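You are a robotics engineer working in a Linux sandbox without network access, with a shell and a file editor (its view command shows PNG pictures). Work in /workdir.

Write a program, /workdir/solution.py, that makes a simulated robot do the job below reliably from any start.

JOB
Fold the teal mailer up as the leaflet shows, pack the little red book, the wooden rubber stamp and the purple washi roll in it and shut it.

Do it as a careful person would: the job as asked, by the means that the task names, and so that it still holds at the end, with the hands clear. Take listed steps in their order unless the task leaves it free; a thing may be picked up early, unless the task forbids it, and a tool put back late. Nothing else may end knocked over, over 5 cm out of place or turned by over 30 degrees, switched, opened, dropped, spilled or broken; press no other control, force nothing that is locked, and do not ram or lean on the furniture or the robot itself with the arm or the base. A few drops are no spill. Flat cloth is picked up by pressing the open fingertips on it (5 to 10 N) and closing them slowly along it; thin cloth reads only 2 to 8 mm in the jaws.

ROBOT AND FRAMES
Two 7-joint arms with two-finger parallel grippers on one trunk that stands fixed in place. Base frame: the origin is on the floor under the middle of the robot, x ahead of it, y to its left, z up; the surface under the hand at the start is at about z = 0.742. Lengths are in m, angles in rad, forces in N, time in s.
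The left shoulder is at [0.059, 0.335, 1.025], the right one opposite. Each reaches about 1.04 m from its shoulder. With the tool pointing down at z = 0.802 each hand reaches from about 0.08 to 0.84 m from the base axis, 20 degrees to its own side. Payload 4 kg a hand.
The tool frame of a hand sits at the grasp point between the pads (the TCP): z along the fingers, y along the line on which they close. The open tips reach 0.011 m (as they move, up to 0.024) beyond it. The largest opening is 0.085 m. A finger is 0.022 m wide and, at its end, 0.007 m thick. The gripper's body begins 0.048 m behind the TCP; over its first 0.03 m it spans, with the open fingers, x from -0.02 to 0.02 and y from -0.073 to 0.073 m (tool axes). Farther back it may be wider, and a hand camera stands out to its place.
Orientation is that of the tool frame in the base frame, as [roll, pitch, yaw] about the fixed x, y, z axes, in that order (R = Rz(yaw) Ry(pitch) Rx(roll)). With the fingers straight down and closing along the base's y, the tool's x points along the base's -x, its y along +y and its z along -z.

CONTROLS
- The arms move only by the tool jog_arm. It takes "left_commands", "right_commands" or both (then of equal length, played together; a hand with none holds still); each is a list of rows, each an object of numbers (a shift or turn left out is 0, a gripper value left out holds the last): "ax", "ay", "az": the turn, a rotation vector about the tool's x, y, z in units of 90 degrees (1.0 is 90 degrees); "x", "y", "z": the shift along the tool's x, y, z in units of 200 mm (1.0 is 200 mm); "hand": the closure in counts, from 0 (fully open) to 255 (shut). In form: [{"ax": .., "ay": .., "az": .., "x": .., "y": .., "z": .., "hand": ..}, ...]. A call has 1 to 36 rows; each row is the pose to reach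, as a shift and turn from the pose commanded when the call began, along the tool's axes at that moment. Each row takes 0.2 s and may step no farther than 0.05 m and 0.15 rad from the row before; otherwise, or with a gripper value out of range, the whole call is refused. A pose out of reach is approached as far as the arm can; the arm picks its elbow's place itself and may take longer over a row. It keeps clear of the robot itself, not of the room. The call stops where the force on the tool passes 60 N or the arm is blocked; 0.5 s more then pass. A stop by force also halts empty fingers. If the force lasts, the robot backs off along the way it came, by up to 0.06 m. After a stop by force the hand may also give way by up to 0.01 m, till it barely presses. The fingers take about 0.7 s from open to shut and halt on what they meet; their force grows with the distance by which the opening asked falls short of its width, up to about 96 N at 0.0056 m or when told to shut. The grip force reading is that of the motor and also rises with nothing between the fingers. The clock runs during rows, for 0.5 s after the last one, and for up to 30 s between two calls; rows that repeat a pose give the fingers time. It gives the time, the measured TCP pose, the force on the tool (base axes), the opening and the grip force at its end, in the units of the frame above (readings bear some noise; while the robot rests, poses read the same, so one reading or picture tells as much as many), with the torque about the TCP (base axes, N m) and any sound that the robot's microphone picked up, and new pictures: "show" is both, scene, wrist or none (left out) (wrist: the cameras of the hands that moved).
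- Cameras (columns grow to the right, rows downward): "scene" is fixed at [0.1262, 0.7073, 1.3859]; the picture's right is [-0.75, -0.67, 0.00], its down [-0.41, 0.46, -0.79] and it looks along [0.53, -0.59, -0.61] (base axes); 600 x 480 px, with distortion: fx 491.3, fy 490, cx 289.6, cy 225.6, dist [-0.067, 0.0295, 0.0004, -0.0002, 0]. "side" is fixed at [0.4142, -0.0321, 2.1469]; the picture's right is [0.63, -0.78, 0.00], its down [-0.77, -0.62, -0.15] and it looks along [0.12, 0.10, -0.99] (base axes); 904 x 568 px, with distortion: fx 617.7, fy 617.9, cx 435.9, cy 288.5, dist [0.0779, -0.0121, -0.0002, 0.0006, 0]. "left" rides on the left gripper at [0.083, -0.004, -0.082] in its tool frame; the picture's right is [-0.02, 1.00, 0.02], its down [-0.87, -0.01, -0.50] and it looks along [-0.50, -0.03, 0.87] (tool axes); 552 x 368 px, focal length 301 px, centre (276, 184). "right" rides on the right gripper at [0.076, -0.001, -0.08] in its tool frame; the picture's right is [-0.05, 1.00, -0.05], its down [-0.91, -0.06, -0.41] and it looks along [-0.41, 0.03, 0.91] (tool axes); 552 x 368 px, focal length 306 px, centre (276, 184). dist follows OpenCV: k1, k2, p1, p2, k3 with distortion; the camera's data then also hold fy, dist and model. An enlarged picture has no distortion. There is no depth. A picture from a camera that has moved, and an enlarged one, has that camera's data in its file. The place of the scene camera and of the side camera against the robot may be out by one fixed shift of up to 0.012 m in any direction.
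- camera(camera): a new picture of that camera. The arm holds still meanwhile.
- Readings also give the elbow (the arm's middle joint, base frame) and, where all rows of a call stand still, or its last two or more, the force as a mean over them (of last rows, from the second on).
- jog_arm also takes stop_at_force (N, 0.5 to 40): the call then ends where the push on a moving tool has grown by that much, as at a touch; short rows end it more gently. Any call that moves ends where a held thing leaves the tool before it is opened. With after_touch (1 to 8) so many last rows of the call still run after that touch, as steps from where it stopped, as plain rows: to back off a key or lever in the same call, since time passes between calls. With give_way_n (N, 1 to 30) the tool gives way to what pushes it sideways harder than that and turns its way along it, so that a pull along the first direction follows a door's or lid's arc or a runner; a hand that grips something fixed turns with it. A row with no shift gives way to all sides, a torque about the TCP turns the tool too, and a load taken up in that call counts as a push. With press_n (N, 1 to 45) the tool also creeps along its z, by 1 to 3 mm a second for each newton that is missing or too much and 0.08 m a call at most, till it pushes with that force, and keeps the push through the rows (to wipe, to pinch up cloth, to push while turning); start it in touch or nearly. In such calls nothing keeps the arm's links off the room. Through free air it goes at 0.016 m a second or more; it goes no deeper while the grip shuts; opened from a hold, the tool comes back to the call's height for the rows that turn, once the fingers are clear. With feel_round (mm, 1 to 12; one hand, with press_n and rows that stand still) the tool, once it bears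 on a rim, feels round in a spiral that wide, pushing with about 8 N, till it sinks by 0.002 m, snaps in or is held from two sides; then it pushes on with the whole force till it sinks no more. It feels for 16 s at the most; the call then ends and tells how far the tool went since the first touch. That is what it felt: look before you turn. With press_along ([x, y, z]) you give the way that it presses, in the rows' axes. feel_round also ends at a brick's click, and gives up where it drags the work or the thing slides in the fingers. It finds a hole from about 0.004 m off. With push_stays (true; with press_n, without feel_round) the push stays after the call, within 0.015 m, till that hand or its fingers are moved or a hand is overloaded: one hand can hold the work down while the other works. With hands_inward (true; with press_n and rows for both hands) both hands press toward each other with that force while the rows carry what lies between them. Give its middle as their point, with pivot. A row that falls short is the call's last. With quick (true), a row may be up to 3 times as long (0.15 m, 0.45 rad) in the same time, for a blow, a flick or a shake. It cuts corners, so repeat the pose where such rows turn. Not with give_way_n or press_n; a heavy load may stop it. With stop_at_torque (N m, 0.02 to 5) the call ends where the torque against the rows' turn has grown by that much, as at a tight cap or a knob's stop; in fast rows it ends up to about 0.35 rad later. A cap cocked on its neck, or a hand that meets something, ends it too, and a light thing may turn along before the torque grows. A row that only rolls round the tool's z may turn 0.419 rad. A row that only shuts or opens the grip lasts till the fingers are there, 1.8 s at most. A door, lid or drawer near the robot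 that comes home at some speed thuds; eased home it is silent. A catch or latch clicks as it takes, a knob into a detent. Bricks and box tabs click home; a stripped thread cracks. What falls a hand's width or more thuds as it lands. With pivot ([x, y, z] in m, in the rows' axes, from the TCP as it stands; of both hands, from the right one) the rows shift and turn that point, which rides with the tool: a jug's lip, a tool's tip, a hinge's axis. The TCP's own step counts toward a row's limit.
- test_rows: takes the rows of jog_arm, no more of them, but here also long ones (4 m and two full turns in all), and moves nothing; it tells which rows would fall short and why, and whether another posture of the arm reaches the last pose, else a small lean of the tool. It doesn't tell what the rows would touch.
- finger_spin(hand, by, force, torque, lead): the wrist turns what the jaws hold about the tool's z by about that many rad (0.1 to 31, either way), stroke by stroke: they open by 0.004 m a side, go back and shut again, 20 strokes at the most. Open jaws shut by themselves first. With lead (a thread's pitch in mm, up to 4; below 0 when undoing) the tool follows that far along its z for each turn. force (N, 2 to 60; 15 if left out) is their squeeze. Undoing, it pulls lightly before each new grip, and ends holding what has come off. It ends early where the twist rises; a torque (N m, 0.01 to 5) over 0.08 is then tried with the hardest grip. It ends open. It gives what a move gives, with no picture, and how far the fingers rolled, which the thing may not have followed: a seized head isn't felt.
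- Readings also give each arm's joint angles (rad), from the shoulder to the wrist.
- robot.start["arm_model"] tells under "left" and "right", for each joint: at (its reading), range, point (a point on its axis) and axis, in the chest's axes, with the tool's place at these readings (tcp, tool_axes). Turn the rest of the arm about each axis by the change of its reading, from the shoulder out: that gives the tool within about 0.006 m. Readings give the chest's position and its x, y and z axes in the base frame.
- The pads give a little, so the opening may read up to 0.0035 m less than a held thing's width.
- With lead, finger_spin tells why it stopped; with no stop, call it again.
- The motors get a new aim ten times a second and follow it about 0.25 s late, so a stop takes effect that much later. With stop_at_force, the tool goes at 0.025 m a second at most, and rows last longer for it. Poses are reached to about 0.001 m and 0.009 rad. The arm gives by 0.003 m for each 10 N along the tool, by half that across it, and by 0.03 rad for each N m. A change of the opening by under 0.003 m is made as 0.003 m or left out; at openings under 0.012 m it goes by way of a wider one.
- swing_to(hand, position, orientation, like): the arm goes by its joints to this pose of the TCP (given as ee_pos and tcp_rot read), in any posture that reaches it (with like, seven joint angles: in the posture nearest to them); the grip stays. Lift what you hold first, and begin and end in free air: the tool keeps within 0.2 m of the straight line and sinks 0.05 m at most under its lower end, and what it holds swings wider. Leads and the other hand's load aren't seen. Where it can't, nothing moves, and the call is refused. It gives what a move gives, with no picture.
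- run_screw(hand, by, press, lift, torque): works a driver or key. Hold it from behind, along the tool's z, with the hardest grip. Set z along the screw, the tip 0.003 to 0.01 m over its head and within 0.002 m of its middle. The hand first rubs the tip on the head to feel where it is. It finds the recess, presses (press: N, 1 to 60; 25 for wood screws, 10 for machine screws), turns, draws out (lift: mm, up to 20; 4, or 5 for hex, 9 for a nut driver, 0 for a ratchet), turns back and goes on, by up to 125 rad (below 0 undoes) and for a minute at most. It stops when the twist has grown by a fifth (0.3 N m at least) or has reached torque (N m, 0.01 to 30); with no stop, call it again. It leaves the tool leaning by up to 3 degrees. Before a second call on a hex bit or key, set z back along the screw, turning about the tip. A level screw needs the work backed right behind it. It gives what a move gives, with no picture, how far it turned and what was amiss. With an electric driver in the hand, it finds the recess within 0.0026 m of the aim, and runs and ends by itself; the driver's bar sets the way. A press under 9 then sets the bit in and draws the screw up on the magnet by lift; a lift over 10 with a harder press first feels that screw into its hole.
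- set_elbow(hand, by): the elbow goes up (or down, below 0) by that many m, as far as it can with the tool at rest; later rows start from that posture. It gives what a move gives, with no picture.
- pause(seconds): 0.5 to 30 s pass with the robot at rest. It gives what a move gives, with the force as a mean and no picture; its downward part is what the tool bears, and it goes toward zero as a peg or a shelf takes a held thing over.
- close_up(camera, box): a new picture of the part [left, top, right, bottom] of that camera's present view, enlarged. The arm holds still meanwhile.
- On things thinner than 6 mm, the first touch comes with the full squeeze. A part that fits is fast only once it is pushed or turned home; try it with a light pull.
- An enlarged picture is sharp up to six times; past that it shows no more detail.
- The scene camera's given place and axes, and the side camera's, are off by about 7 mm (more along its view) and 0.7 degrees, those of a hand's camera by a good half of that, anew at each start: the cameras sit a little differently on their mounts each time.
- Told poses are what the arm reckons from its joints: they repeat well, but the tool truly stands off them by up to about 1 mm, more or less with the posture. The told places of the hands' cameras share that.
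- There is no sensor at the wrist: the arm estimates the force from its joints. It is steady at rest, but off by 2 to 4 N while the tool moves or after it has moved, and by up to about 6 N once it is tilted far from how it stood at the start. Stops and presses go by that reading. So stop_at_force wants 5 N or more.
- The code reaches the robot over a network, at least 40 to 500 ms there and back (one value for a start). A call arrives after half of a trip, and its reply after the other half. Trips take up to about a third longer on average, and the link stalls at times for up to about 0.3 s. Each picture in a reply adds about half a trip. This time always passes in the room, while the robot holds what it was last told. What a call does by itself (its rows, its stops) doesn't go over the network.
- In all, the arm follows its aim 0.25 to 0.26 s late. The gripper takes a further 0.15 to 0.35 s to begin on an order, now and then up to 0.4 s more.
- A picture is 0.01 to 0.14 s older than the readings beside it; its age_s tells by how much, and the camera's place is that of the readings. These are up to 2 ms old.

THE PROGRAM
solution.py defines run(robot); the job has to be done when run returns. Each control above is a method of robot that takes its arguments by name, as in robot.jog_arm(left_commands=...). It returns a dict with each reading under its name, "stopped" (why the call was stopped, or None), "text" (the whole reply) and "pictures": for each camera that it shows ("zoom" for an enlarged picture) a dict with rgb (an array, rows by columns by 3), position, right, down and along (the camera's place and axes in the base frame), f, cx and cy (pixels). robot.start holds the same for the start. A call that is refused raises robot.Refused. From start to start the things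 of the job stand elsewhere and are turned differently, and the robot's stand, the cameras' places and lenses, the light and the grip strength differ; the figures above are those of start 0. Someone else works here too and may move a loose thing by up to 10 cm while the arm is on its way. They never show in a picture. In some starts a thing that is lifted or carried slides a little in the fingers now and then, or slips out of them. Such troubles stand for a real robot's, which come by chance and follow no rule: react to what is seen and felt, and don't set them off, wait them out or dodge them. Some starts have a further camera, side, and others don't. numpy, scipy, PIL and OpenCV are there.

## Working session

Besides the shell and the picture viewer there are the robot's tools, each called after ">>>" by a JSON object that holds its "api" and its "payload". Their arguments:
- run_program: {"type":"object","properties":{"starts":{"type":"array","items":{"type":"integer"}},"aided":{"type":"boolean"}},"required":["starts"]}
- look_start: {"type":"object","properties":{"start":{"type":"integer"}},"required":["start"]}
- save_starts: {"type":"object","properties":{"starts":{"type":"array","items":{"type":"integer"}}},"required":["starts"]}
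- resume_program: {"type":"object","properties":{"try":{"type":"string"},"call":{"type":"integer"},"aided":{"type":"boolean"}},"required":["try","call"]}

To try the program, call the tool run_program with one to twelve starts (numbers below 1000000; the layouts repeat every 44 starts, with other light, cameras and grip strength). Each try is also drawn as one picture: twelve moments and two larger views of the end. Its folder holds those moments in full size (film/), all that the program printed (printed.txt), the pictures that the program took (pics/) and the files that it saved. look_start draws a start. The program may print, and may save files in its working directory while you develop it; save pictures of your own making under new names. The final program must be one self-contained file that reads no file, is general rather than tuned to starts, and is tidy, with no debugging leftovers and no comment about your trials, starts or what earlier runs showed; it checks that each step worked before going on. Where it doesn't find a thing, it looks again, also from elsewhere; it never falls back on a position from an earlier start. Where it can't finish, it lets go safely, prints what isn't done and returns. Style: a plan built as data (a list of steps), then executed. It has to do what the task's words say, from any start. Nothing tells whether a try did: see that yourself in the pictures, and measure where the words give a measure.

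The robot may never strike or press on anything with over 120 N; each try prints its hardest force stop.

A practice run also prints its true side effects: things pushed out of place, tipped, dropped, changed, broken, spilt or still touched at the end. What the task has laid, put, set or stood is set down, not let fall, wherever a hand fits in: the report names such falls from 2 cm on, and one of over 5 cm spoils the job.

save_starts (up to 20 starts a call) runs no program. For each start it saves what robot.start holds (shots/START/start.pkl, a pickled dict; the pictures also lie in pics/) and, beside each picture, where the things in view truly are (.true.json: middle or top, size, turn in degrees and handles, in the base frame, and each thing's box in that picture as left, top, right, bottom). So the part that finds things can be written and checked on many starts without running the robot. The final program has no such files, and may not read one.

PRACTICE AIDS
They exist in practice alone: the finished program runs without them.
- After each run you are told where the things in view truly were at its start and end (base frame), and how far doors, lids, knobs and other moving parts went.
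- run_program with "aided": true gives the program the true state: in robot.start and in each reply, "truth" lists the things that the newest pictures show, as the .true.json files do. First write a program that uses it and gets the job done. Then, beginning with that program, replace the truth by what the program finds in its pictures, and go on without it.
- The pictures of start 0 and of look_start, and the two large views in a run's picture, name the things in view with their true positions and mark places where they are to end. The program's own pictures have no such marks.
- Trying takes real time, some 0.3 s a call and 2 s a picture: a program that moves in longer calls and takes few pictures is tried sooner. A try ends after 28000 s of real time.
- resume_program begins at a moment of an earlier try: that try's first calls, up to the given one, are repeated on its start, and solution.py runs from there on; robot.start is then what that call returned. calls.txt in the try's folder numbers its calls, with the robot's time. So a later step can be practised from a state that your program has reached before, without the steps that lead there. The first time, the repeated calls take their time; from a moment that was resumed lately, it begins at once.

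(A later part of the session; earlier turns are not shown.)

>>> {"api": "run_program", "payload": {"starts": [466,467,1000,1003,1007,1010,1012,1015], "aided": true}}

```text
start 466: the program ran to its end; ended at 712 s after 424 calls; force stops 0; side effects: none; picture: runs/068_start466/film.png
truly, at the start (base frame, m): teal mailer middle [0.413, 0.16, 0.743], turned -127.0 degrees; little red book middle [0.472, -0.267, 0.755], turned -158.0 degrees; teal mailer inside top [0.416, 0.158, 0.745], turned -127.0 degrees; wooden rubber stamp middle [0.38, -0.25, 0.756], turned 30.0 degrees; purple washi roll middle [0.322, -0.217, 0.756], turned 159.0 degrees; order board middle [0.402, -0.245, 0.749], turned -97.0 degrees; folded red t-shirt middle [0.544, -0.445, 0.771]; teal mailer back wall middle [0.489, 0.103, 0.743], turned to -0.0 degrees (shut 90.0, open 0.0); teal mailer front wall middle [0.337, 0.217, 0.743], turned to 0.0 degrees (shut 90.0, open 0.0); folded red t-shirt middle [0.55, -0.439, 0.751]; teal mailer left outer wall middle [0.494, 0.268, 0.743], turned to -0.0 degrees (shut 90.0, open 0.0); teal mailer right lid wing middle [0.495, -0.045, 0.743], turned to 0.0 degrees (shut 90.0, open 0.0); teal mailer left back ear middle [0.561, 0.201, 0.743], turned to 0.0 degrees (shut 90.0, open 0.0); teal mailer right outer wall middle [0.332, 0.052, 0.743], turned to -0.0 degrees (shut 90.0, open 0.0); teal mailer left front ear middle [0.41, 0.314, 0.743], turned to -0.0 degrees (shut 90.0, open 0.0); teal mailer right back ear middle [0.415, 0.007, 0.743], turned to 0.0 degrees (shut 90.0, open 0.0)
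truly, at the end (base frame, m): teal mailer middle [0.507, 0.185, 0.743], turned -88.0 degrees; little red book middle [0.511, 0.234, 0.752], turned 1.0 degrees; teal mailer inside top [0.511, 0.185, 0.745], turned -88.0 degrees; wooden rubber stamp middle [0.487, 0.159, 0.753], turned 92.0 degrees; purple washi roll middle [0.536, 0.158, 0.753], turned -165.0 degrees; teal mailer left wall top middle [0.504, 0.28, 0.816], turned to 86.6 degrees (shut 90.0, open 0.0); teal mailer right wall top middle [0.511, 0.09, 0.816], turned to 87.5 degrees (shut 90.0, open 0.0); teal mailer left lid wing middle [0.505, 0.272, 0.789], turned to 90.7 degrees (shut 90.0, open 0.0); teal mailer lid middle [0.508, 0.185, 0.816], turned to 89.3 degrees (shut 90.0, open 0.0); teal mailer right back ear middle [0.543, 0.091, 0.778], turned to 89.5 degrees (shut 90.0, open 0.0); teal mailer left front ear middle [0.471, 0.279, 0.779], turned to 89.6 degrees (shut 90.0, open 0.0); teal mailer left inner wall middle [0.504, 0.277, 0.781], turned to 92.8 degrees (shut 90.0, open 0.0); teal mailer left outer wall middle [0.503, 0.284, 0.78], turned to 89.6 degrees (shut 90.0, open 0.0); teal mailer right outer wall middle [0.511, 0.087, 0.78], turned to 89.6 degrees (shut 90.0, open 0.0); teal mailer right lid wing middle [0.511, 0.099, 0.789], turned to 92.3 degrees (shut 90.0, open 0.0); teal mailer left back ear middle [0.535, 0.281, 0.778], turned to 89.5 degrees (shut 90.0, open 0.0)
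truly, parts that move: teal mailer back wall turns from 90 (shut) to 0 (open) degrees: -0 at the start, -0 to 156.7 on the way, 90.8 at the end; teal mailer front wall turns from 90 (shut) to 0 (open) degrees: 0 at the start, 0 to 161.8 on the way, 89.4 at the end; teal mailer left outer wall turns from 90 (shut) to 0 (open) degrees: -0 at the start, -0 to 90.4 on the way, 89.6 at the end; teal mailer right lid wing turns from 90 (shut) to 0 (open) degrees: 0 at the start, 0 to 159.7 on the way, 92.3 at the end; teal mailer left back ear turns from 90 (shut) to 0 (open) degrees: 0 at the start, -56.1 to 162 on the way, 89.5 at the end; teal mailer right outer wall turns from 90 (shut) to 0 (open) degrees: -0 at the start, -0 to 90.4 on the way, 89.6 at the end; teal mailer left front ear turns from 90 (shut) to 0 (open) degrees: -0 at the start, -78.9 to 171.9 on the way, 89.6 at the end; teal mailer right back ear turns from 90 (shut) to 0 (open) degrees: 0 at the start, -56.1 to 161.3 on the way, 89.5 at the end

start 467: the program ran to its end; ended at 726 s after 384 calls; force stops 0; side effects: none; picture: runs/068_start467/film.png
truly, at the start (base frame, m): teal mailer middle [0.339, 0.202, 0.742], turned -77.0 degrees; little red book middle [0.598, -0.184, 0.754], turned -82.0 degrees; teal mailer inside top [0.343, 0.203, 0.743], turned -77.0 degrees; wooden rubber stamp middle [0.486, -0.208, 0.755], turned -157.0 degrees; purple washi roll middle [0.396, -0.204, 0.755], turned -24.0 degrees; order board middle [0.498, -0.189, 0.747], turned -82.0 degrees; teal mailer back wall middle [0.432, 0.223, 0.742], turned to -0.0 degrees (shut 90.0, open 0.0); teal mailer right back ear middle [0.457, 0.104, 0.742], turned to 0.0 degrees (shut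 90.0, open 0.0); teal mailer right inner wall middle [0.386, -0.007, 0.742], turned to 0.0 degrees (shut 90.0, open 0.0); teal mailer right outer wall middle [0.368, 0.07, 0.742], turned to -0.0 degrees (shut 90.0, open 0.0); teal mailer right lid wing middle [0.548, 0.132, 0.742], turned to 0.0 degrees (shut 90.0, open 0.0); teal mailer lid middle [0.523, 0.244, 0.742], turned to -0.0 degrees (shut 90.0, open 0.0); teal mailer right wall top middle [0.377, 0.031, 0.742], turned to 0.0 degrees (shut 90.0, open 0.0); folded red t-shirt middle [0.717, -0.351, 0.77]; teal mailer left back ear middle [0.404, 0.341, 0.742], turned to 0.0 degrees (shut 90.0, open 0.0); folded red t-shirt middle [0.716, -0.343, 0.75]
truly, at the end (base frame, m): teal mailer middle [0.494, 0.2, 0.742], turned -89.0 degrees; little red book middle [0.494, 0.247, 0.751], turned 180.0 degrees; wooden rubber stamp middle [0.467, 0.172, 0.752], turned -89.0 degrees; purple washi roll middle [0.519, 0.171, 0.752], turned 8.0 degrees; teal mailer left wall top middle [0.493, 0.295, 0.815], turned to 89.0 degrees (shut 90.0, open 0.0); teal mailer right wall top middle [0.495, 0.105, 0.815], turned to 89.1 degrees (shut 90.0, open 0.0); teal mailer left lid wing middle [0.495, 0.285, 0.785], turned to 94.1 degrees (shut 90.0, open 0.0); teal mailer lid middle [0.495, 0.2, 0.812], turned to 91.5 degrees (shut 90.0, open 0.0); teal mailer left front ear middle [0.46, 0.294, 0.777], turned to 89.5 degrees (shut 90.0, open 0.0); teal mailer left inner wall middle [0.493, 0.291, 0.779], turned to 90.4 degrees (shut 90.0, open 0.0); teal mailer left outer wall middle [0.493, 0.298, 0.779], turned to 89.6 degrees (shut 90.0, open 0.0); teal mailer right back ear middle [0.527, 0.105, 0.777], turned to 89.5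 degrees (shut 90.0, open 0.0); teal mailer right outer wall middle [0.495, 0.101, 0.779], turned to 89.6 degrees (shut 90.0, open 0.0); teal mailer left back ear middle [0.525, 0.295, 0.777], turned to 89.5 degrees (shut 90.0, open 0.0); teal mailer right lid wing middle [0.497, 0.115, 0.785], turned to 93.8 degrees (shut 90.0, open 0.0); teal mailer right inner wall middle [0.495, 0.108, 0.779], turned to 90.4 degrees (shut 90.0, open 0.0)
truly, parts that move: teal mailer back wall turns from 90 (shut) to 0 (open) degrees: -0 at the start, -0 to 163.2 on the way, 90.8 at the end; teal mailer right back ear turns from 90 (shut) to 0 (open) degrees: 0 at the start, -78.8 to 164.6 on the way, 89.5 at the end; teal mailer right inner wall turns from 90 (shut) to 0 (open) degrees: 0 at the start, 0 to 103.2 on the way, 90.4 at the end; teal mailer right outer wall turns from 90 (shut) to 0 (open) degrees: -0 at the start, -0 to 90.4 on the way, 89.6 at the end; teal mailer right lid wing turns from 90 (shut) to 0 (open) degrees: 0 at the start, 0 to 160 on the way, 93.8 at the end; teal mailer lid turns from 90 (shut) to 0 (open) degrees: -0 at the start, -26.5 to 91.5 on the way, 91.5 at the end; teal mailer right wall top turns from 90 (shut) to 0 (open) degrees: 0 at the start, -0.3 to 99.1 on the way, 89.1 at the end; teal mailer left back ear turns from 90 (shut) to 0 (open) degrees: 0 at the start, -78.8 to 165.5 on the way, 89.5 at the end

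start 1000: the program ran to its end; ended at 666 s after 384 calls; force stops 0; side effects: none; picture: runs/068_start1000/film.png
truly, at the start (base frame, m): teal mailer middle [0.384, 0.321, 0.748], turned -76.0 degrees; little red book middle [0.528, -0.076, 0.76], turned 138.0 degrees; teal mailer inside top [0.388, 0.322, 0.749], turned -76.0 degrees; wooden rubber stamp middle [0.449, -0.054, 0.761], turned 78.0 degrees; purple washi roll middle [0.382, -0.074, 0.761], turned 116.0 degrees; order board middle [0.452, -0.067, 0.753], turned -90.0 degrees; teal mailer back wall middle [0.477, 0.344, 0.748], turned to -0.0 degrees (shut 90.0, open 0.0); teal mailer right inner wall middle [0.435, 0.113, 0.748], turned to 0.0 degrees (shut 90.0, open 0.0); teal mailer right back ear middle [0.504, 0.225, 0.748], turned to 0.0 degrees (shut 90.0, open 0.0); teal mailer left back ear middle [0.446, 0.461, 0.748], turned to 0.0 degrees (shut 90.0, open 0.0); teal mailer lid middle [0.568, 0.366, 0.748], turned to -0.0 degrees (shut 90.0, open 0.0); teal mailer right wall top middle [0.426, 0.151, 0.748], turned to 0.0 degrees (shut 90.0, open 0.0); teal mailer right outer wall middle [0.416, 0.19, 0.748], turned to -0.0 degrees (shut 90.0, open 0.0); teal mailer front wall middle [0.291, 0.298, 0.748], turned to 0.0 degrees (shut 90.0, open 0.0); teal mailer left outer wall middle [0.351, 0.452, 0.748], turned to -0.0 degrees (shut 90.0, open 0.0); teal mailer right front ear middle [0.322, 0.18, 0.748], turned to -0.0 degrees (shut 90.0, open 0.0)
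truly, at the end (base frame, m): teal mailer middle [0.486, 0.228, 0.748], turned -91.0 degrees; little red book middle [0.49, 0.27, 0.757], turned 179.0 degrees; teal mailer inside top [0.49, 0.228, 0.749], turned -91.0 degrees; wooden rubber stamp middle [0.46, 0.202, 0.758], turned 89.0 degrees; teal mailer left wall top middle [0.487, 0.323, 0.821], turned to 86.4 degrees (shut 90.0, open 0.0); teal mailer right wall top middle [0.485, 0.133, 0.821], turned to 86.3 degrees (shut 90.0, open 0.0); teal mailer left lid wing middle [0.489, 0.313, 0.791], turned to 93.7 degrees (shut 90.0, open 0.0); teal mailer lid middle [0.486, 0.228, 0.819], turned to 91.5 degrees (shut 90.0, open 0.0); teal mailer right back ear middle [0.517, 0.133, 0.783], turned to 89.5 degrees (shut 90.0, open 0.0); teal mailer left front ear middle [0.454, 0.324, 0.783], turned to 89.5 degrees (shut 90.0, open 0.0); teal mailer left inner wall middle [0.487, 0.319, 0.785], turned to 93.1 degrees (shut 90.0, open 0.0); teal mailer left outer wall middle [0.487, 0.327, 0.785], turned to 89.6 degrees (shut 90.0, open 0.0); teal mailer right outer wall middle [0.485, 0.13, 0.785], turned to 89.6 degrees (shut 90.0, open 0.0); teal mailer right lid wing middle [0.487, 0.143, 0.791], turned to 93.9 degrees (shut 90.0, open 0.0); teal mailer right inner wall middle [0.485, 0.137, 0.785], turned to 93.1 degrees (shut 90.0, open 0.0); teal mailer front wall middle [0.426, 0.229, 0.784], turned to 89.4 degrees (shut 90.0, open 0.0)
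truly, parts that move: teal mailer back wall turns from 90 (shut) to 0 (open) degrees: -0 at the start, -0 to 163.1 on the way, 90.8 at the end; teal mailer right inner wall turns from 90 (shut) to 0 (open) degrees: 0 at the start, 0 to 107.6 on the way, 93.1 at the end; teal mailer right back ear turns from 90 (shut) to 0 (open) degrees: 0 at the start, -78.8 to 163.1 on the way, 89.5 at the end; teal mailer left back ear turns from 90 (shut) to 0 (open) degrees: 0 at the start, -78.8 to 164.3 on the way, 89.5 at the end; teal mailer lid turns from 90 (shut) to 0 (open) degrees: -0 at the start, -26.4 to 91.5 on the way, 91.5 at the end; teal mailer right wall top turns from 90 (shut) to 0 (open) degrees: 0 at the start, -0.2 to 99.3 on the way, 86.3 at the end; teal mailer right outer wall turns from 90 (shut) to 0 (open) degrees: -0 at the start, -0 to 90.4 on the way, 89.6 at the end; teal mailer front wall turns from 90 (shut) to 0 (open) degrees: 0 at the start, 0 to 161.5 on the way, 89.4 at the end

start 1003: the program ran to its end; ended at 694 s after 382 calls; force stops 0; side effects: none; picture: runs/068_start1003/film.png
truly, at the start (base frame, m): teal mailer middle [0.543, 0.266, 0.748], turned -67.0 degrees; little red book middle [0.573, -0.141, 0.76], turned 39.0 degrees; teal mailer inside top [0.547, 0.268, 0.749], turned -67.0 degrees; wooden rubber stamp middle [0.488, -0.132, 0.761], turned -106.0 degrees; purple washi roll middle [0.38, -0.152, 0.761], turned 32.0 degrees; teal mailer front wall middle [0.456, 0.229, 0.748], turned to 0.0 degrees (shut 90.0, open 0.0); teal mailer left front ear middle [0.408, 0.34, 0.748], turned to -0.0 degrees (shut 90.0, open 0.0); teal mailer left outer wall middle [0.489, 0.39, 0.748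], turned to -0.0 degrees (shut 90.0, open 0.0); teal mailer right front ear middle [0.505, 0.118, 0.748], turned to -0.0 degrees (shut 90.0, open 0.0); order board middle [0.486, -0.148, 0.753], turned -91.0 degrees; teal mailer back wall middle [0.631, 0.305, 0.748], turned to -0.0 degrees (shut 90.0, open 0.0); teal mailer left wall top middle [0.473, 0.427, 0.748], turned to 0.0 degrees (shut 90.0, open 0.0); teal mailer right outer wall middle [0.597, 0.143, 0.748], turned to -0.0 degrees (shut 90.0, open 0.0); teal mailer left back ear middle [0.581, 0.415, 0.748], turned to 0.0 degrees (shut 90.0, open 0.0); teal mailer left inner wall middle [0.458, 0.463, 0.748], turned to 0.0 degrees (shut 90.0, open 0.0); teal mailer right wall top middle [0.613, 0.106, 0.748], turned to 0.0 degrees (shut 90.0, open 0.0)
truly, at the end (base frame, m): teal mailer middle [0.503, 0.199, 0.748], turned -89.0 degrees; little red book middle [0.506, 0.246, 0.757], turned 178.0 degrees; teal mailer inside top [0.507, 0.199, 0.749], turned -89.0 degrees; wooden rubber stamp middle [0.478, 0.172, 0.758], turned -90.0 degrees; purple washi roll middle [0.53, 0.17, 0.758], turned 63.0 degrees; teal mailer left wall top middle [0.502, 0.294, 0.821], turned to 86.8 degrees (shut 90.0, open 0.0); teal mailer right wall top middle [0.504, 0.104, 0.821], turned to 87.1 degrees (shut 90.0, open 0.0); teal mailer left lid wing middle [0.504, 0.285, 0.791], turned to 92.9 degrees (shut 90.0, open 0.0); teal mailer right back ear middle [0.536, 0.104, 0.782], turned to 89.5 degrees (shut 90.0, open 0.0); teal mailer lid middle [0.504, 0.199, 0.818], turned to 91.5 degrees (shut 90.0, open 0.0); teal mailer left front ear middle [0.47, 0.294, 0.783], turned to 89.5 degrees (shut 90.0, open 0.0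); teal mailer left inner wall middle [0.502, 0.29, 0.785], turned to 92.6 degrees (shut 90.0, open 0.0); teal mailer left outer wall middle [0.502, 0.298, 0.784], turned to 89.6 degrees (shut 90.0, open 0.0); teal mailer right outer wall middle [0.504, 0.101, 0.784], turned to 89.6 degrees (shut 90.0, open 0.0); teal mailer right lid wing middle [0.506, 0.114, 0.791], turned to 93.3 degrees (shut 90.0, open 0.0); teal mailer right inner wall middle [0.504, 0.108, 0.785], turned to 92.3 degrees (shut 90.0, open 0.0)
truly, parts that move: teal mailer front wall turns from 90 (shut) to 0 (open) degrees: 0 at the start, 0 to 161.5 on the way, 89.4 at the end; teal mailer left front ear turns from 90 (shut) to 0 (open) degrees: -0 at the start, -78.8 to 170.7 on the way, 89.5 at the end; teal mailer left outer wall turns from 90 (shut) to 0 (open) degrees: -0 at the start, -0 to 90.4 on the way, 89.6 at the end; teal mailer right front ear turns from 90 (shut) to 0 (open) degrees: -0 at the start, -78.8 to 171.9 on the way, 89.5 at the end; teal mailer back wall turns from 90 (shut) to 0 (open) degrees: -0 at the start, -0 to 163.1 on the way, 90.8 at the end; teal mailer left wall top turns from 90 (shut) to 0 (open) degrees: 0 at the start, 0 to 99.1 on the way, 86.8 at the end; teal mailer right outer wall turns from 90 (shut) to 0 (open) degrees: -0 at the start, -0 to 90.4 on the way, 89.6 at the end; teal mailer left back ear turns from 90 (shut) to 0 (open) degrees: 0 at the start, -78.8 to 167.5 on the way, 89.5 at the end

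start 1007: the program ran to its end; ended at 733 s after 392 calls; force stops 0; side effects: none; picture: runs/068_start1007/film.png
truly, at the start (base frame, m): teal mailer middle [0.426, 0.213, 0.733], turned -51.0 degrees; little red book middle [0.566, -0.169, 0.746], turned -66.0 degrees; teal mailer inside top [0.429, 0.215, 0.735], turned -51.0 degrees; wooden rubber stamp middle [0.497, -0.191, 0.746], turned -137.0 degrees; purple washi roll middle [0.39, -0.175, 0.746], turned 169.0 degrees; order board middle [0.494, -0.179, 0.739], turned -83.0 degrees; teal mailer right inner wall middle [0.562, 0.047, 0.733], turned to 0.0 degrees (shut 90.0, open 0.0); teal mailer back wall middle [0.5, 0.273, 0.733], turned to -0.0 degrees (shut 90.0, open 0.0); teal mailer right back ear middle [0.576, 0.179, 0.733], turned to 0.0 degrees (shut 90.0, open 0.0); teal mailer right outer wall middle [0.511, 0.108, 0.733], turned to -0.0 degrees (shut 90.0, open 0.0); teal mailer right front ear middle [0.43, 0.059, 0.733], turned to -0.0 degrees (shut 90.0, open 0.0); teal mailer right wall top middle [0.537, 0.078, 0.733], turned to 0.0 degrees (shut 90.0, open 0.0); teal mailer lid middle [0.572, 0.333, 0.733], turned to -0.0 degrees (shut 90.0, open 0.0); teal mailer right lid wing middle [0.645, 0.244, 0.733], turned to 0.0 degrees (shut 90.0, open 0.0); teal mailer front wall middle [0.352, 0.152, 0.733], turned to 0.0 degrees (shut 90.0, open 0.0); teal mailer left back ear middle [0.422, 0.366, 0.733], turned to 0.0 degrees (shut 90.0, open 0.0)
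truly, at the end (base frame, m): teal mailer middle [0.502, 0.2, 0.733], turned -91.0 degrees; teal mailer inside top [0.506, 0.2, 0.735], turned -91.0 degrees; wooden rubber stamp middle [0.475, 0.174, 0.743], turned -91.0 degrees; purple washi roll middle [0.53, 0.17, 0.743], turned -159.0 degrees; teal mailer left wall top middle [0.505, 0.296, 0.807], turned to 86.0 degrees (shut 90.0, open 0.0); teal mailer right wall top middle [0.5, 0.105, 0.806], turned to 87.3 degrees (shut 90.0, open 0.0); teal mailer left lid wing middle [0.506, 0.286, 0.777], turned to 92.3 degrees (shut 90.0, open 0.0); teal mailer right back ear middle [0.532, 0.105, 0.768], turned to 89.5 degrees (shut 90.0, open 0.0); teal mailer lid middle [0.503, 0.2, 0.804], turned to 91.5 degrees (shut 90.0, open 0.0); teal mailer left front ear middle [0.472, 0.296, 0.769], turned to 89.5 degrees (shut 90.0, open 0.0); teal mailer left inner wall middle [0.504, 0.292, 0.771], turned to 93.4 degrees (shut 90.0, open 0.0); teal mailer left outer wall middle [0.505, 0.299, 0.77], turned to 89.6 degrees (shut 90.0, open 0.0); teal mailer right outer wall middle [0.5, 0.102, 0.77], turned to 89.6 degrees (shut 90.0, open 0.0); teal mailer right lid wing middle [0.502, 0.115, 0.777], turned to 94.4 degrees (shut 90.0, open 0.0); teal mailer right inner wall middle [0.5, 0.109, 0.771], turned to 92.2 degrees (shut 90.0, open 0.0); teal mailer left back ear middle [0.537, 0.295, 0.768], turned to 89.5 degrees (shut 90.0, open 0.0)
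truly, parts that move: teal mailer right inner wall turns from 90 (shut) to 0 (open) degrees: 0 at the start, 0 to 109.8 on the way, 92.2 at the end; teal mailer back wall turns from 90 (shut) to 0 (open) degrees: -0 at the start, -0 to 163.2 on the way, 90.8 at the end; teal mailer right back ear turns from 90 (shut) to 0 (open) degrees: 0 at the start, -78.8 to 161.8 on the way, 89.5 at the end; teal mailer right outer wall turns from 90 (shut) to 0 (open) degrees: -0 at the start, -0 to 90.3 on the way, 89.6 at the end; teal mailer right front ear turns from 90 (shut) to 0 (open) degrees: -0 at the start, -78.9 to 172 on the way, 89.5 at the end; teal mailer right wall top turns from 90 (shut) to 0 (open) degrees: 0 at the start, -0.4 to 99.1 on the way, 87.3 at the end; teal mailer lid turns from 90 (shut) to 0 (open) degrees: -0 at the start, -26.6 to 91.5 on the way, 91.5 at the end; teal mailer right lid wing turns from 90 (shut) to 0 (open) degrees: 0 at the start, 0 to 161.3 on the way, 94.4 at the end

start 1010: the program ran to its end; ended at 761 s after 383 calls; force stops 0; side effects: none; picture: runs/068_start1010/film.png
truly, at the start (base frame, m): teal mailer middle [0.434, 0.218, 0.74], turned -64.0 degrees; little red book middle [0.598, -0.188, 0.752], turned 74.0 degrees; teal mailer inside top [0.438, 0.22, 0.742], turned -64.0 degrees; wooden rubber stamp middle [0.501, -0.198, 0.753], turned 156.0 degrees; purple washi roll middle [0.433, -0.171, 0.753], turned 50.0 degrees; order board middle [0.517, -0.179, 0.746], turned -86.0 degrees; teal mailer back wall middle [0.52, 0.261, 0.74], turned to -0.0 degrees (shut 90.0, open 0.0); teal mailer right back ear middle [0.573, 0.151, 0.74], turned to 0.0 degrees (shut 90.0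, open 0.0); teal mailer right outer wall middle [0.494, 0.097, 0.74], turned to -0.0 degrees (shut 90.0, open 0.0); teal mailer lid middle [0.604, 0.303, 0.74], turned to -0.0 degrees (shut 90.0, open 0.0); teal mailer right wall top middle [0.512, 0.062, 0.74], turned to 0.0 degrees (shut 90.0, open 0.0); teal mailer right lid wing middle [0.655, 0.2, 0.74], turned to 0.0 degrees (shut 90.0, open 0.0); teal mailer front wall middle [0.349, 0.176, 0.74], turned to 0.0 degrees (shut 90.0, open 0.0); teal mailer right inner wall middle [0.53, 0.026, 0.74], turned to 0.0 degrees (shut 90.0, open 0.0); teal mailer left back ear middle [0.464, 0.369, 0.74], turned to 0.0 degrees (shut 90.0, open 0.0); teal mailer right front ear middle [0.404, 0.067, 0.74], turned to -0.0 degrees (shut 90.0, open 0.0)
truly, at the end (base frame, m): teal mailer middle [0.495, 0.199, 0.74], turned -89.0 degrees; little red book middle [0.498, 0.244, 0.749], turned 1.0 degrees; teal mailer inside top [0.499, 0.199, 0.742], turned -89.0 degrees; wooden rubber stamp middle [0.469, 0.172, 0.75], turned -89.0 degrees; purple washi roll middle [0.523, 0.171, 0.75], turned 81.0 degrees; teal mailer left wall top middle [0.493, 0.295, 0.814], turned to 86.7 degrees (shut 90.0, open 0.0); teal mailer right wall top middle [0.497, 0.104, 0.813], turned to 87.5 degrees (shut 90.0, open 0.0); teal mailer left lid wing middle [0.495, 0.285, 0.784], turned to 92.4 degrees (shut 90.0, open 0.0); teal mailer right back ear middle [0.529, 0.105, 0.775], turned to 89.5 degrees (shut 90.0, open 0.0); teal mailer lid middle [0.495, 0.199, 0.811], turned to 91.5 degrees (shut 90.0, open 0.0); teal mailer left front ear middle [0.46, 0.294, 0.776], turned to 89.5 degrees (shut 90.0, open 0.0); teal mailer left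 inner wall middle [0.493, 0.291, 0.778], turned to 92.7 degrees (shut 90.0, open 0.0); teal mailer left outer wall middle [0.493, 0.298, 0.777], turned to 89.6 degrees (shut 90.0, open 0.0); teal mailer right outer wall middle [0.497, 0.101, 0.777], turned to 89.6 degrees (shut 90.0, open 0.0); teal mailer right lid wing middle [0.499, 0.114, 0.784], turned to 93.9 degrees (shut 90.0, open 0.0); teal mailer right inner wall middle [0.497, 0.108, 0.778], turned to 91.9 degrees (shut 90.0, open 0.0)
truly, parts that move: teal mailer back wall turns from 90 (shut) to 0 (open) degrees: -0 at the start, -0 to 163.1 on the way, 90.8 at the end; teal mailer right back ear turns from 90 (shut) to 0 (open) degrees: 0 at the start, -78.8 to 161.4 on the way, 89.5 at the end; teal mailer right outer wall turns from 90 (shut) to 0 (open) degrees: -0 at the start, -0 to 90.4 on the way, 89.6 at the end; teal mailer lid turns from 90 (shut) to 0 (open) degrees: -0 at the start, -40.8 to 91.5 on the way, 91.5 at the end; teal mailer right wall top turns from 90 (shut) to 0 (open) degrees: 0 at the start, -0.4 to 99 on the way, 87.5 at the end; teal mailer right lid wing turns from 90 (shut) to 0 (open) degrees: 0 at the start, 0 to 160.1 on the way, 93.9 at the end; teal mailer front wall turns from 90 (shut) to 0 (open) degrees: 0 at the start, 0 to 161.6 on the way, 89.5 at the end; teal mailer right inner wall turns from 90 (shut) to 0 (open) degrees: 0 at the start, 0 to 108.1 on the way, 91.9 at the end

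start 1012: the program ran to its end; ended at 690 s after 379 calls; force stops 0; side effects: none; picture: runs/068_start1012/film.png
truly, at the start (base frame, m): teal mailer middle [0.489, 0.172, 0.743], turned -82.0 degrees; little red book middle [0.691, -0.164, 0.755], turned -112.0 degrees; teal mailer inside top [0.493, 0.172, 0.745], turned -82.0 degrees; wooden rubber stamp middle [0.609, -0.157, 0.756], turned -76.0 degrees; purple washi roll middle [0.526, -0.159, 0.755], turned 110.0 degrees; teal mailer left back ear middle [0.567, 0.305, 0.743], turned to 0.0 degrees (shut 90.0, open 0.0); teal mailer left outer wall middle [0.471, 0.306, 0.743], turned to -0.0 degrees (shut 90.0, open 0.0); teal mailer left wall top middle [0.466, 0.345, 0.743], turned to 0.0 degrees (shut 90.0, open 0.0); teal mailer back wall middle [0.584, 0.185, 0.743], turned to -0.0 degrees (shut 90.0, open 0.0); teal mailer left lid wing middle [0.662, 0.31, 0.743], turned to 0.0 degrees (shut 90.0, open 0.0); teal mailer left inner wall middle [0.461, 0.384, 0.743], turned to 0.0 degrees (shut 90.0, open 0.0); teal mailer lid middle [0.677, 0.197, 0.743], turned to -0.0 degrees (shut 90.0, open 0.0); teal mailer left front ear middle [0.38, 0.28, 0.743], turned to -0.0 degrees (shut 90.0, open 0.0); teal mailer front wall middle [0.395, 0.159, 0.743], turned to -0.0 degrees (shut 90.0, open 0.0); teal mailer right back ear middle [0.599, 0.064, 0.743], turned to 0.0 degrees (shut 90.0, open 0.0); order board middle [0.607, -0.17, 0.748], turned -82.0 degrees
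truly, at the end (base frame, m): teal mailer middle [0.497, 0.199, 0.743], turned -89.0 degrees; little red book middle [0.5, 0.245, 0.752], turned 1.0 degrees; teal mailer inside top [0.501, 0.199, 0.745], turned -89.0 degrees; wooden rubber stamp middle [0.472, 0.171, 0.753], turned -89.0 degrees; purple washi roll middle [0.526, 0.169, 0.752], turned 140.0 degrees; teal mailer left wall top middle [0.495, 0.294, 0.816], turned to 88.0 degrees (shut 90.0, open 0.0); teal mailer right wall top middle [0.498, 0.104, 0.816], turned to 86.7 degrees (shut 90.0, open 0.0); teal mailer left lid wing middle [0.497, 0.285, 0.787], turned to 92.3 degrees (shut 90.0, open 0.0); teal mailer lid middle [0.497, 0.199, 0.814], turned to 91.5 degrees (shut 90.0, open 0.0); teal mailer left front ear middle [0.462, 0.294, 0.779], turned to 89.5 degrees (shut 90.0, open 0.0); teal mailer right back ear middle [0.53, 0.105, 0.778], turned to 89.5 degrees (shut 90.0, open 0.0); teal mailer left inner wall middle [0.495, 0.291, 0.78], turned to 91.4 degrees (shut 90.0, open 0.0); teal mailer left outer wall middle [0.495, 0.298, 0.78], turned to 89.6 degrees (shut 90.0, open 0.0); teal mailer right outer wall middle [0.498, 0.101, 0.78], turned to 89.6 degrees (shut 90.0, open 0.0); teal mailer right lid wing middle [0.499, 0.114, 0.787], turned to 93.7 degrees (shut 90.0, open 0.0); teal mailer right inner wall middle [0.498, 0.108, 0.781], turned to 92.7 degrees (shut 90.0, open 0.0)
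truly, parts that move: teal mailer left back ear turns from 90 (shut) to 0 (open) degrees: 0 at the start, -78.8 to 164 on the way, 89.5 at the end; teal mailer left outer wall turns from 90 (shut) to 0 (open) degrees: -0 at the start, -0 to 90.3 on the way, 89.6 at the end; teal mailer left wall top turns from 90 (shut) to 0 (open) degrees: 0 at the start, 0 to 99 on the way, 88 at the end; teal mailer back wall turns from 90 (shut) to 0 (open) degrees: -0 at the start, -0 to 163.1 on the way, 90.8 at the end; teal mailer left lid wing turns from 90 (shut) to 0 (open) degrees: 0 at the start, 0 to 157.8 on the way, 92.3 at the end; teal mailer left inner wall turns from 90 (shut) to 0 (open) degrees: 0 at the start, 0 to 105.4 on the way, 91.4 at the end; teal mailer lid turns from 90 (shut) to 0 (open) degrees: -0 at the start, -35.8 to 91.5 on the way, 91.5 at the end; teal mailer left front ear turns from 90 (shut) to 0 (open) degrees: -0 at the start, -78.9 to 172 on the way, 89.5 at the end

start 1015: the program ran to its end; ended at 526 s after 266 calls; force stops 0; side effects: little book is still touched; picture: runs/068_start1015/film.png
truly, at the start (base frame, m): teal mailer middle [0.447, 0.3, 0.739], turned -115.0 degrees; little red book middle [0.57, -0.097, 0.751], turned -175.0 degrees; teal mailer inside top [0.451, 0.298, 0.74], turned -115.0 degrees; wooden rubber stamp middle [0.481, -0.113, 0.752], turned 85.0 degrees; purple washi roll middle [0.397, -0.117, 0.752], turned 18.0 degrees; order board middle [0.491, -0.119, 0.744], turned -88.0 degrees; teal mailer back wall middle [0.534, 0.258, 0.739], turned to -0.0 degrees (shut 90.0, open 0.0); teal mailer front wall middle [0.361, 0.34, 0.739], turned to 0.0 degrees (shut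 90.0, open 0.0); folded red t-shirt middle [0.649, -0.32, 0.767]; teal mailer right outer wall middle [0.389, 0.178, 0.739], turned to -0.0 degrees (shut 90.0, open 0.0); teal mailer right back ear middle [0.48, 0.149, 0.739], turned to 0.0 degrees (shut 90.0, open 0.0); teal mailer left outer wall middle [0.505, 0.421, 0.739], turned to -0.0 degrees (shut 90.0, open 0.0); teal mailer left back ear middle [0.584, 0.369, 0.739], turned to 0.0 degrees (shut 90.0, open 0.0); folded red t-shirt middle [0.655, -0.314, 0.747]; teal mailer right front ear middle [0.31, 0.23, 0.739], turned to -0.0 degrees (shut 90.0, open 0.0); teal mailer lid middle [0.618, 0.218, 0.739], turned to -0.0 degrees (shut 90.0, open 0.0)
truly, at the end (base frame, m): teal mailer middle [0.499, 0.374, 0.739], turned -79.0 degrees; little red book middle [0.49, 0.277, 0.833], turned 4.0 degrees; teal mailer inside top [0.503, 0.375, 0.74], turned -79.0 degrees; wooden rubber stamp middle [0.481, -0.113, 0.752], turned 85.0 degrees; purple washi roll middle [0.397, -0.117, 0.752], turned 18.0 degrees; teal mailer right wall top middle [0.517, 0.28, 0.812], turned to 84.6 degrees (shut 90.0, open 0.0); teal mailer left lid wing middle [0.517, 0.494, 0.867], turned to -1.3 degrees (shut 90.0, open 0.0); teal mailer right front ear middle [0.485, 0.274, 0.774], turned to 89.5 degrees (shut 90.0, open 0.0); teal mailer left wall top middle [0.481, 0.467, 0.813], turned to 79.6 degrees (shut 90.0, open 0.0); teal mailer right lid wing middle [0.561, 0.269, 0.866], turned to 1.1 degrees (shut 90.0, open 0.0); teal mailer right inner wall middle [0.517, 0.284, 0.777], turned to 94.8 degrees (shut 90.0, open 0.0); teal mailer right outer wall middle [0.518, 0.277, 0.776], turned to 89.6 degrees (shut 90.0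, open 0.0); teal mailer right back ear middle [0.549, 0.287, 0.774], turned to 89.5 degrees (shut 90.0, open 0.0); teal mailer left outer wall middle [0.48, 0.47, 0.776], turned to 89.7 degrees (shut 90.0, open 0.0); teal mailer left inner wall middle [0.481, 0.464, 0.777], turned to 99.7 degrees (shut 90.0, open 0.0); teal mailer left front ear middle [0.448, 0.461, 0.774], turned to 89.6 degrees (shut 90.0, open 0.0)
truly, parts that move: teal mailer back wall turns from 90 (shut) to 0 (open) degrees: -0 at the start, -0 to 150.5 on the way, 89.6 at the end; teal mailer front wall turns from 90 (shut) to 0 (open) degrees: 0 at the start, 0 to 161.4 on the way, 89.7 at the end; teal mailer right outer wall turns from 90 (shut) to 0 (open) degrees: -0 at the start, -0 to 90.4 on the way, 89.6 at the end; teal mailer right back ear turns from 90 (shut) to 0 (open) degrees: 0 at the start, -32.9 to 161.6 on the way, 89.5 at the end; teal mailer left outer wall turns from 90 (shut) to 0 (open) degrees: -0 at the start, -0 to 90 on the way, 89.7 at the end; teal mailer left back ear turns from 90 (shut) to 0 (open) degrees: 0 at the start, -32.9 to 160.9 on the way, 89.5 at the end; teal mailer right front ear turns from 90 (shut) to 0 (open) degrees: -0 at the start, -78.3 to 170.6 on the way, 89.5 at the end; teal mailer lid turns from 90 (shut) to 0 (open) degrees: -0 at the start, -1.8 to 36.5 on the way, 17.9 at the end
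EXC 22 a move fell short: out of reach
```

```bash
cd /workdir && dev/final; dev/s 68 466 32; for d in runs/068_*; do echo "$d $(ls $d/state_*.pkl | tail -1 | grep -o '[0-9]*.pkl') presses $(grep -c press_lid_home $d/log.txt) $(grep -o 'hold_flap.* g[0-9]*' $d/log.txt | head -1 | grep -o 'g[0-9]*$') $(cat $d/printed.txt)"; done
```

```text
unused def run
1752 lines 140 max width 0 over 140
# 068_start466
== 32 press the lid home
417 691s press_lid_home L(-40.0 0.1 100.7) e(-0.0 0.1 0.7) F(0 -0 1) w0.0
418 698s press_lid_home L(-38.7 -0.6 71.2) e(1.3 -0.5 6.2) F(-2 0 13) w0.0
419 705s press_lid_home L(-38.7 -0.6 71.2) e(1.3 -0.5 6.2) F(-2 0 13) w0.0
420 708s press_lid_home L(-40.0 -0.2 84.8) e(0.1 -0.2 -0.2) F(-1 -2 0) w0.0
421 711s press_lid_home L(-39.6 99.1 199.2) e(0.5 -0.9 -0.8) F(-1 0 1) w0.0
424 LOOK(1 -1 0) 0.95 roll(28 -28 11 13)
runs/068_start1000 33.pkl presses 5 g46 
runs/068_start1003 33.pkl presses 5 g34 
runs/068_start1007 33.pkl presses 5 g84 
runs/068_start1010 33.pkl presses 5 g49 
runs/068_start1012 33.pkl presses 5 g76 
runs/068_start1015 22.pkl presses 0  EXC 22 a move fell short: out of reach
runs/068_start466 33.pkl presses 5 g37 
runs/068_start467 33.pkl presses 5 g51 
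```

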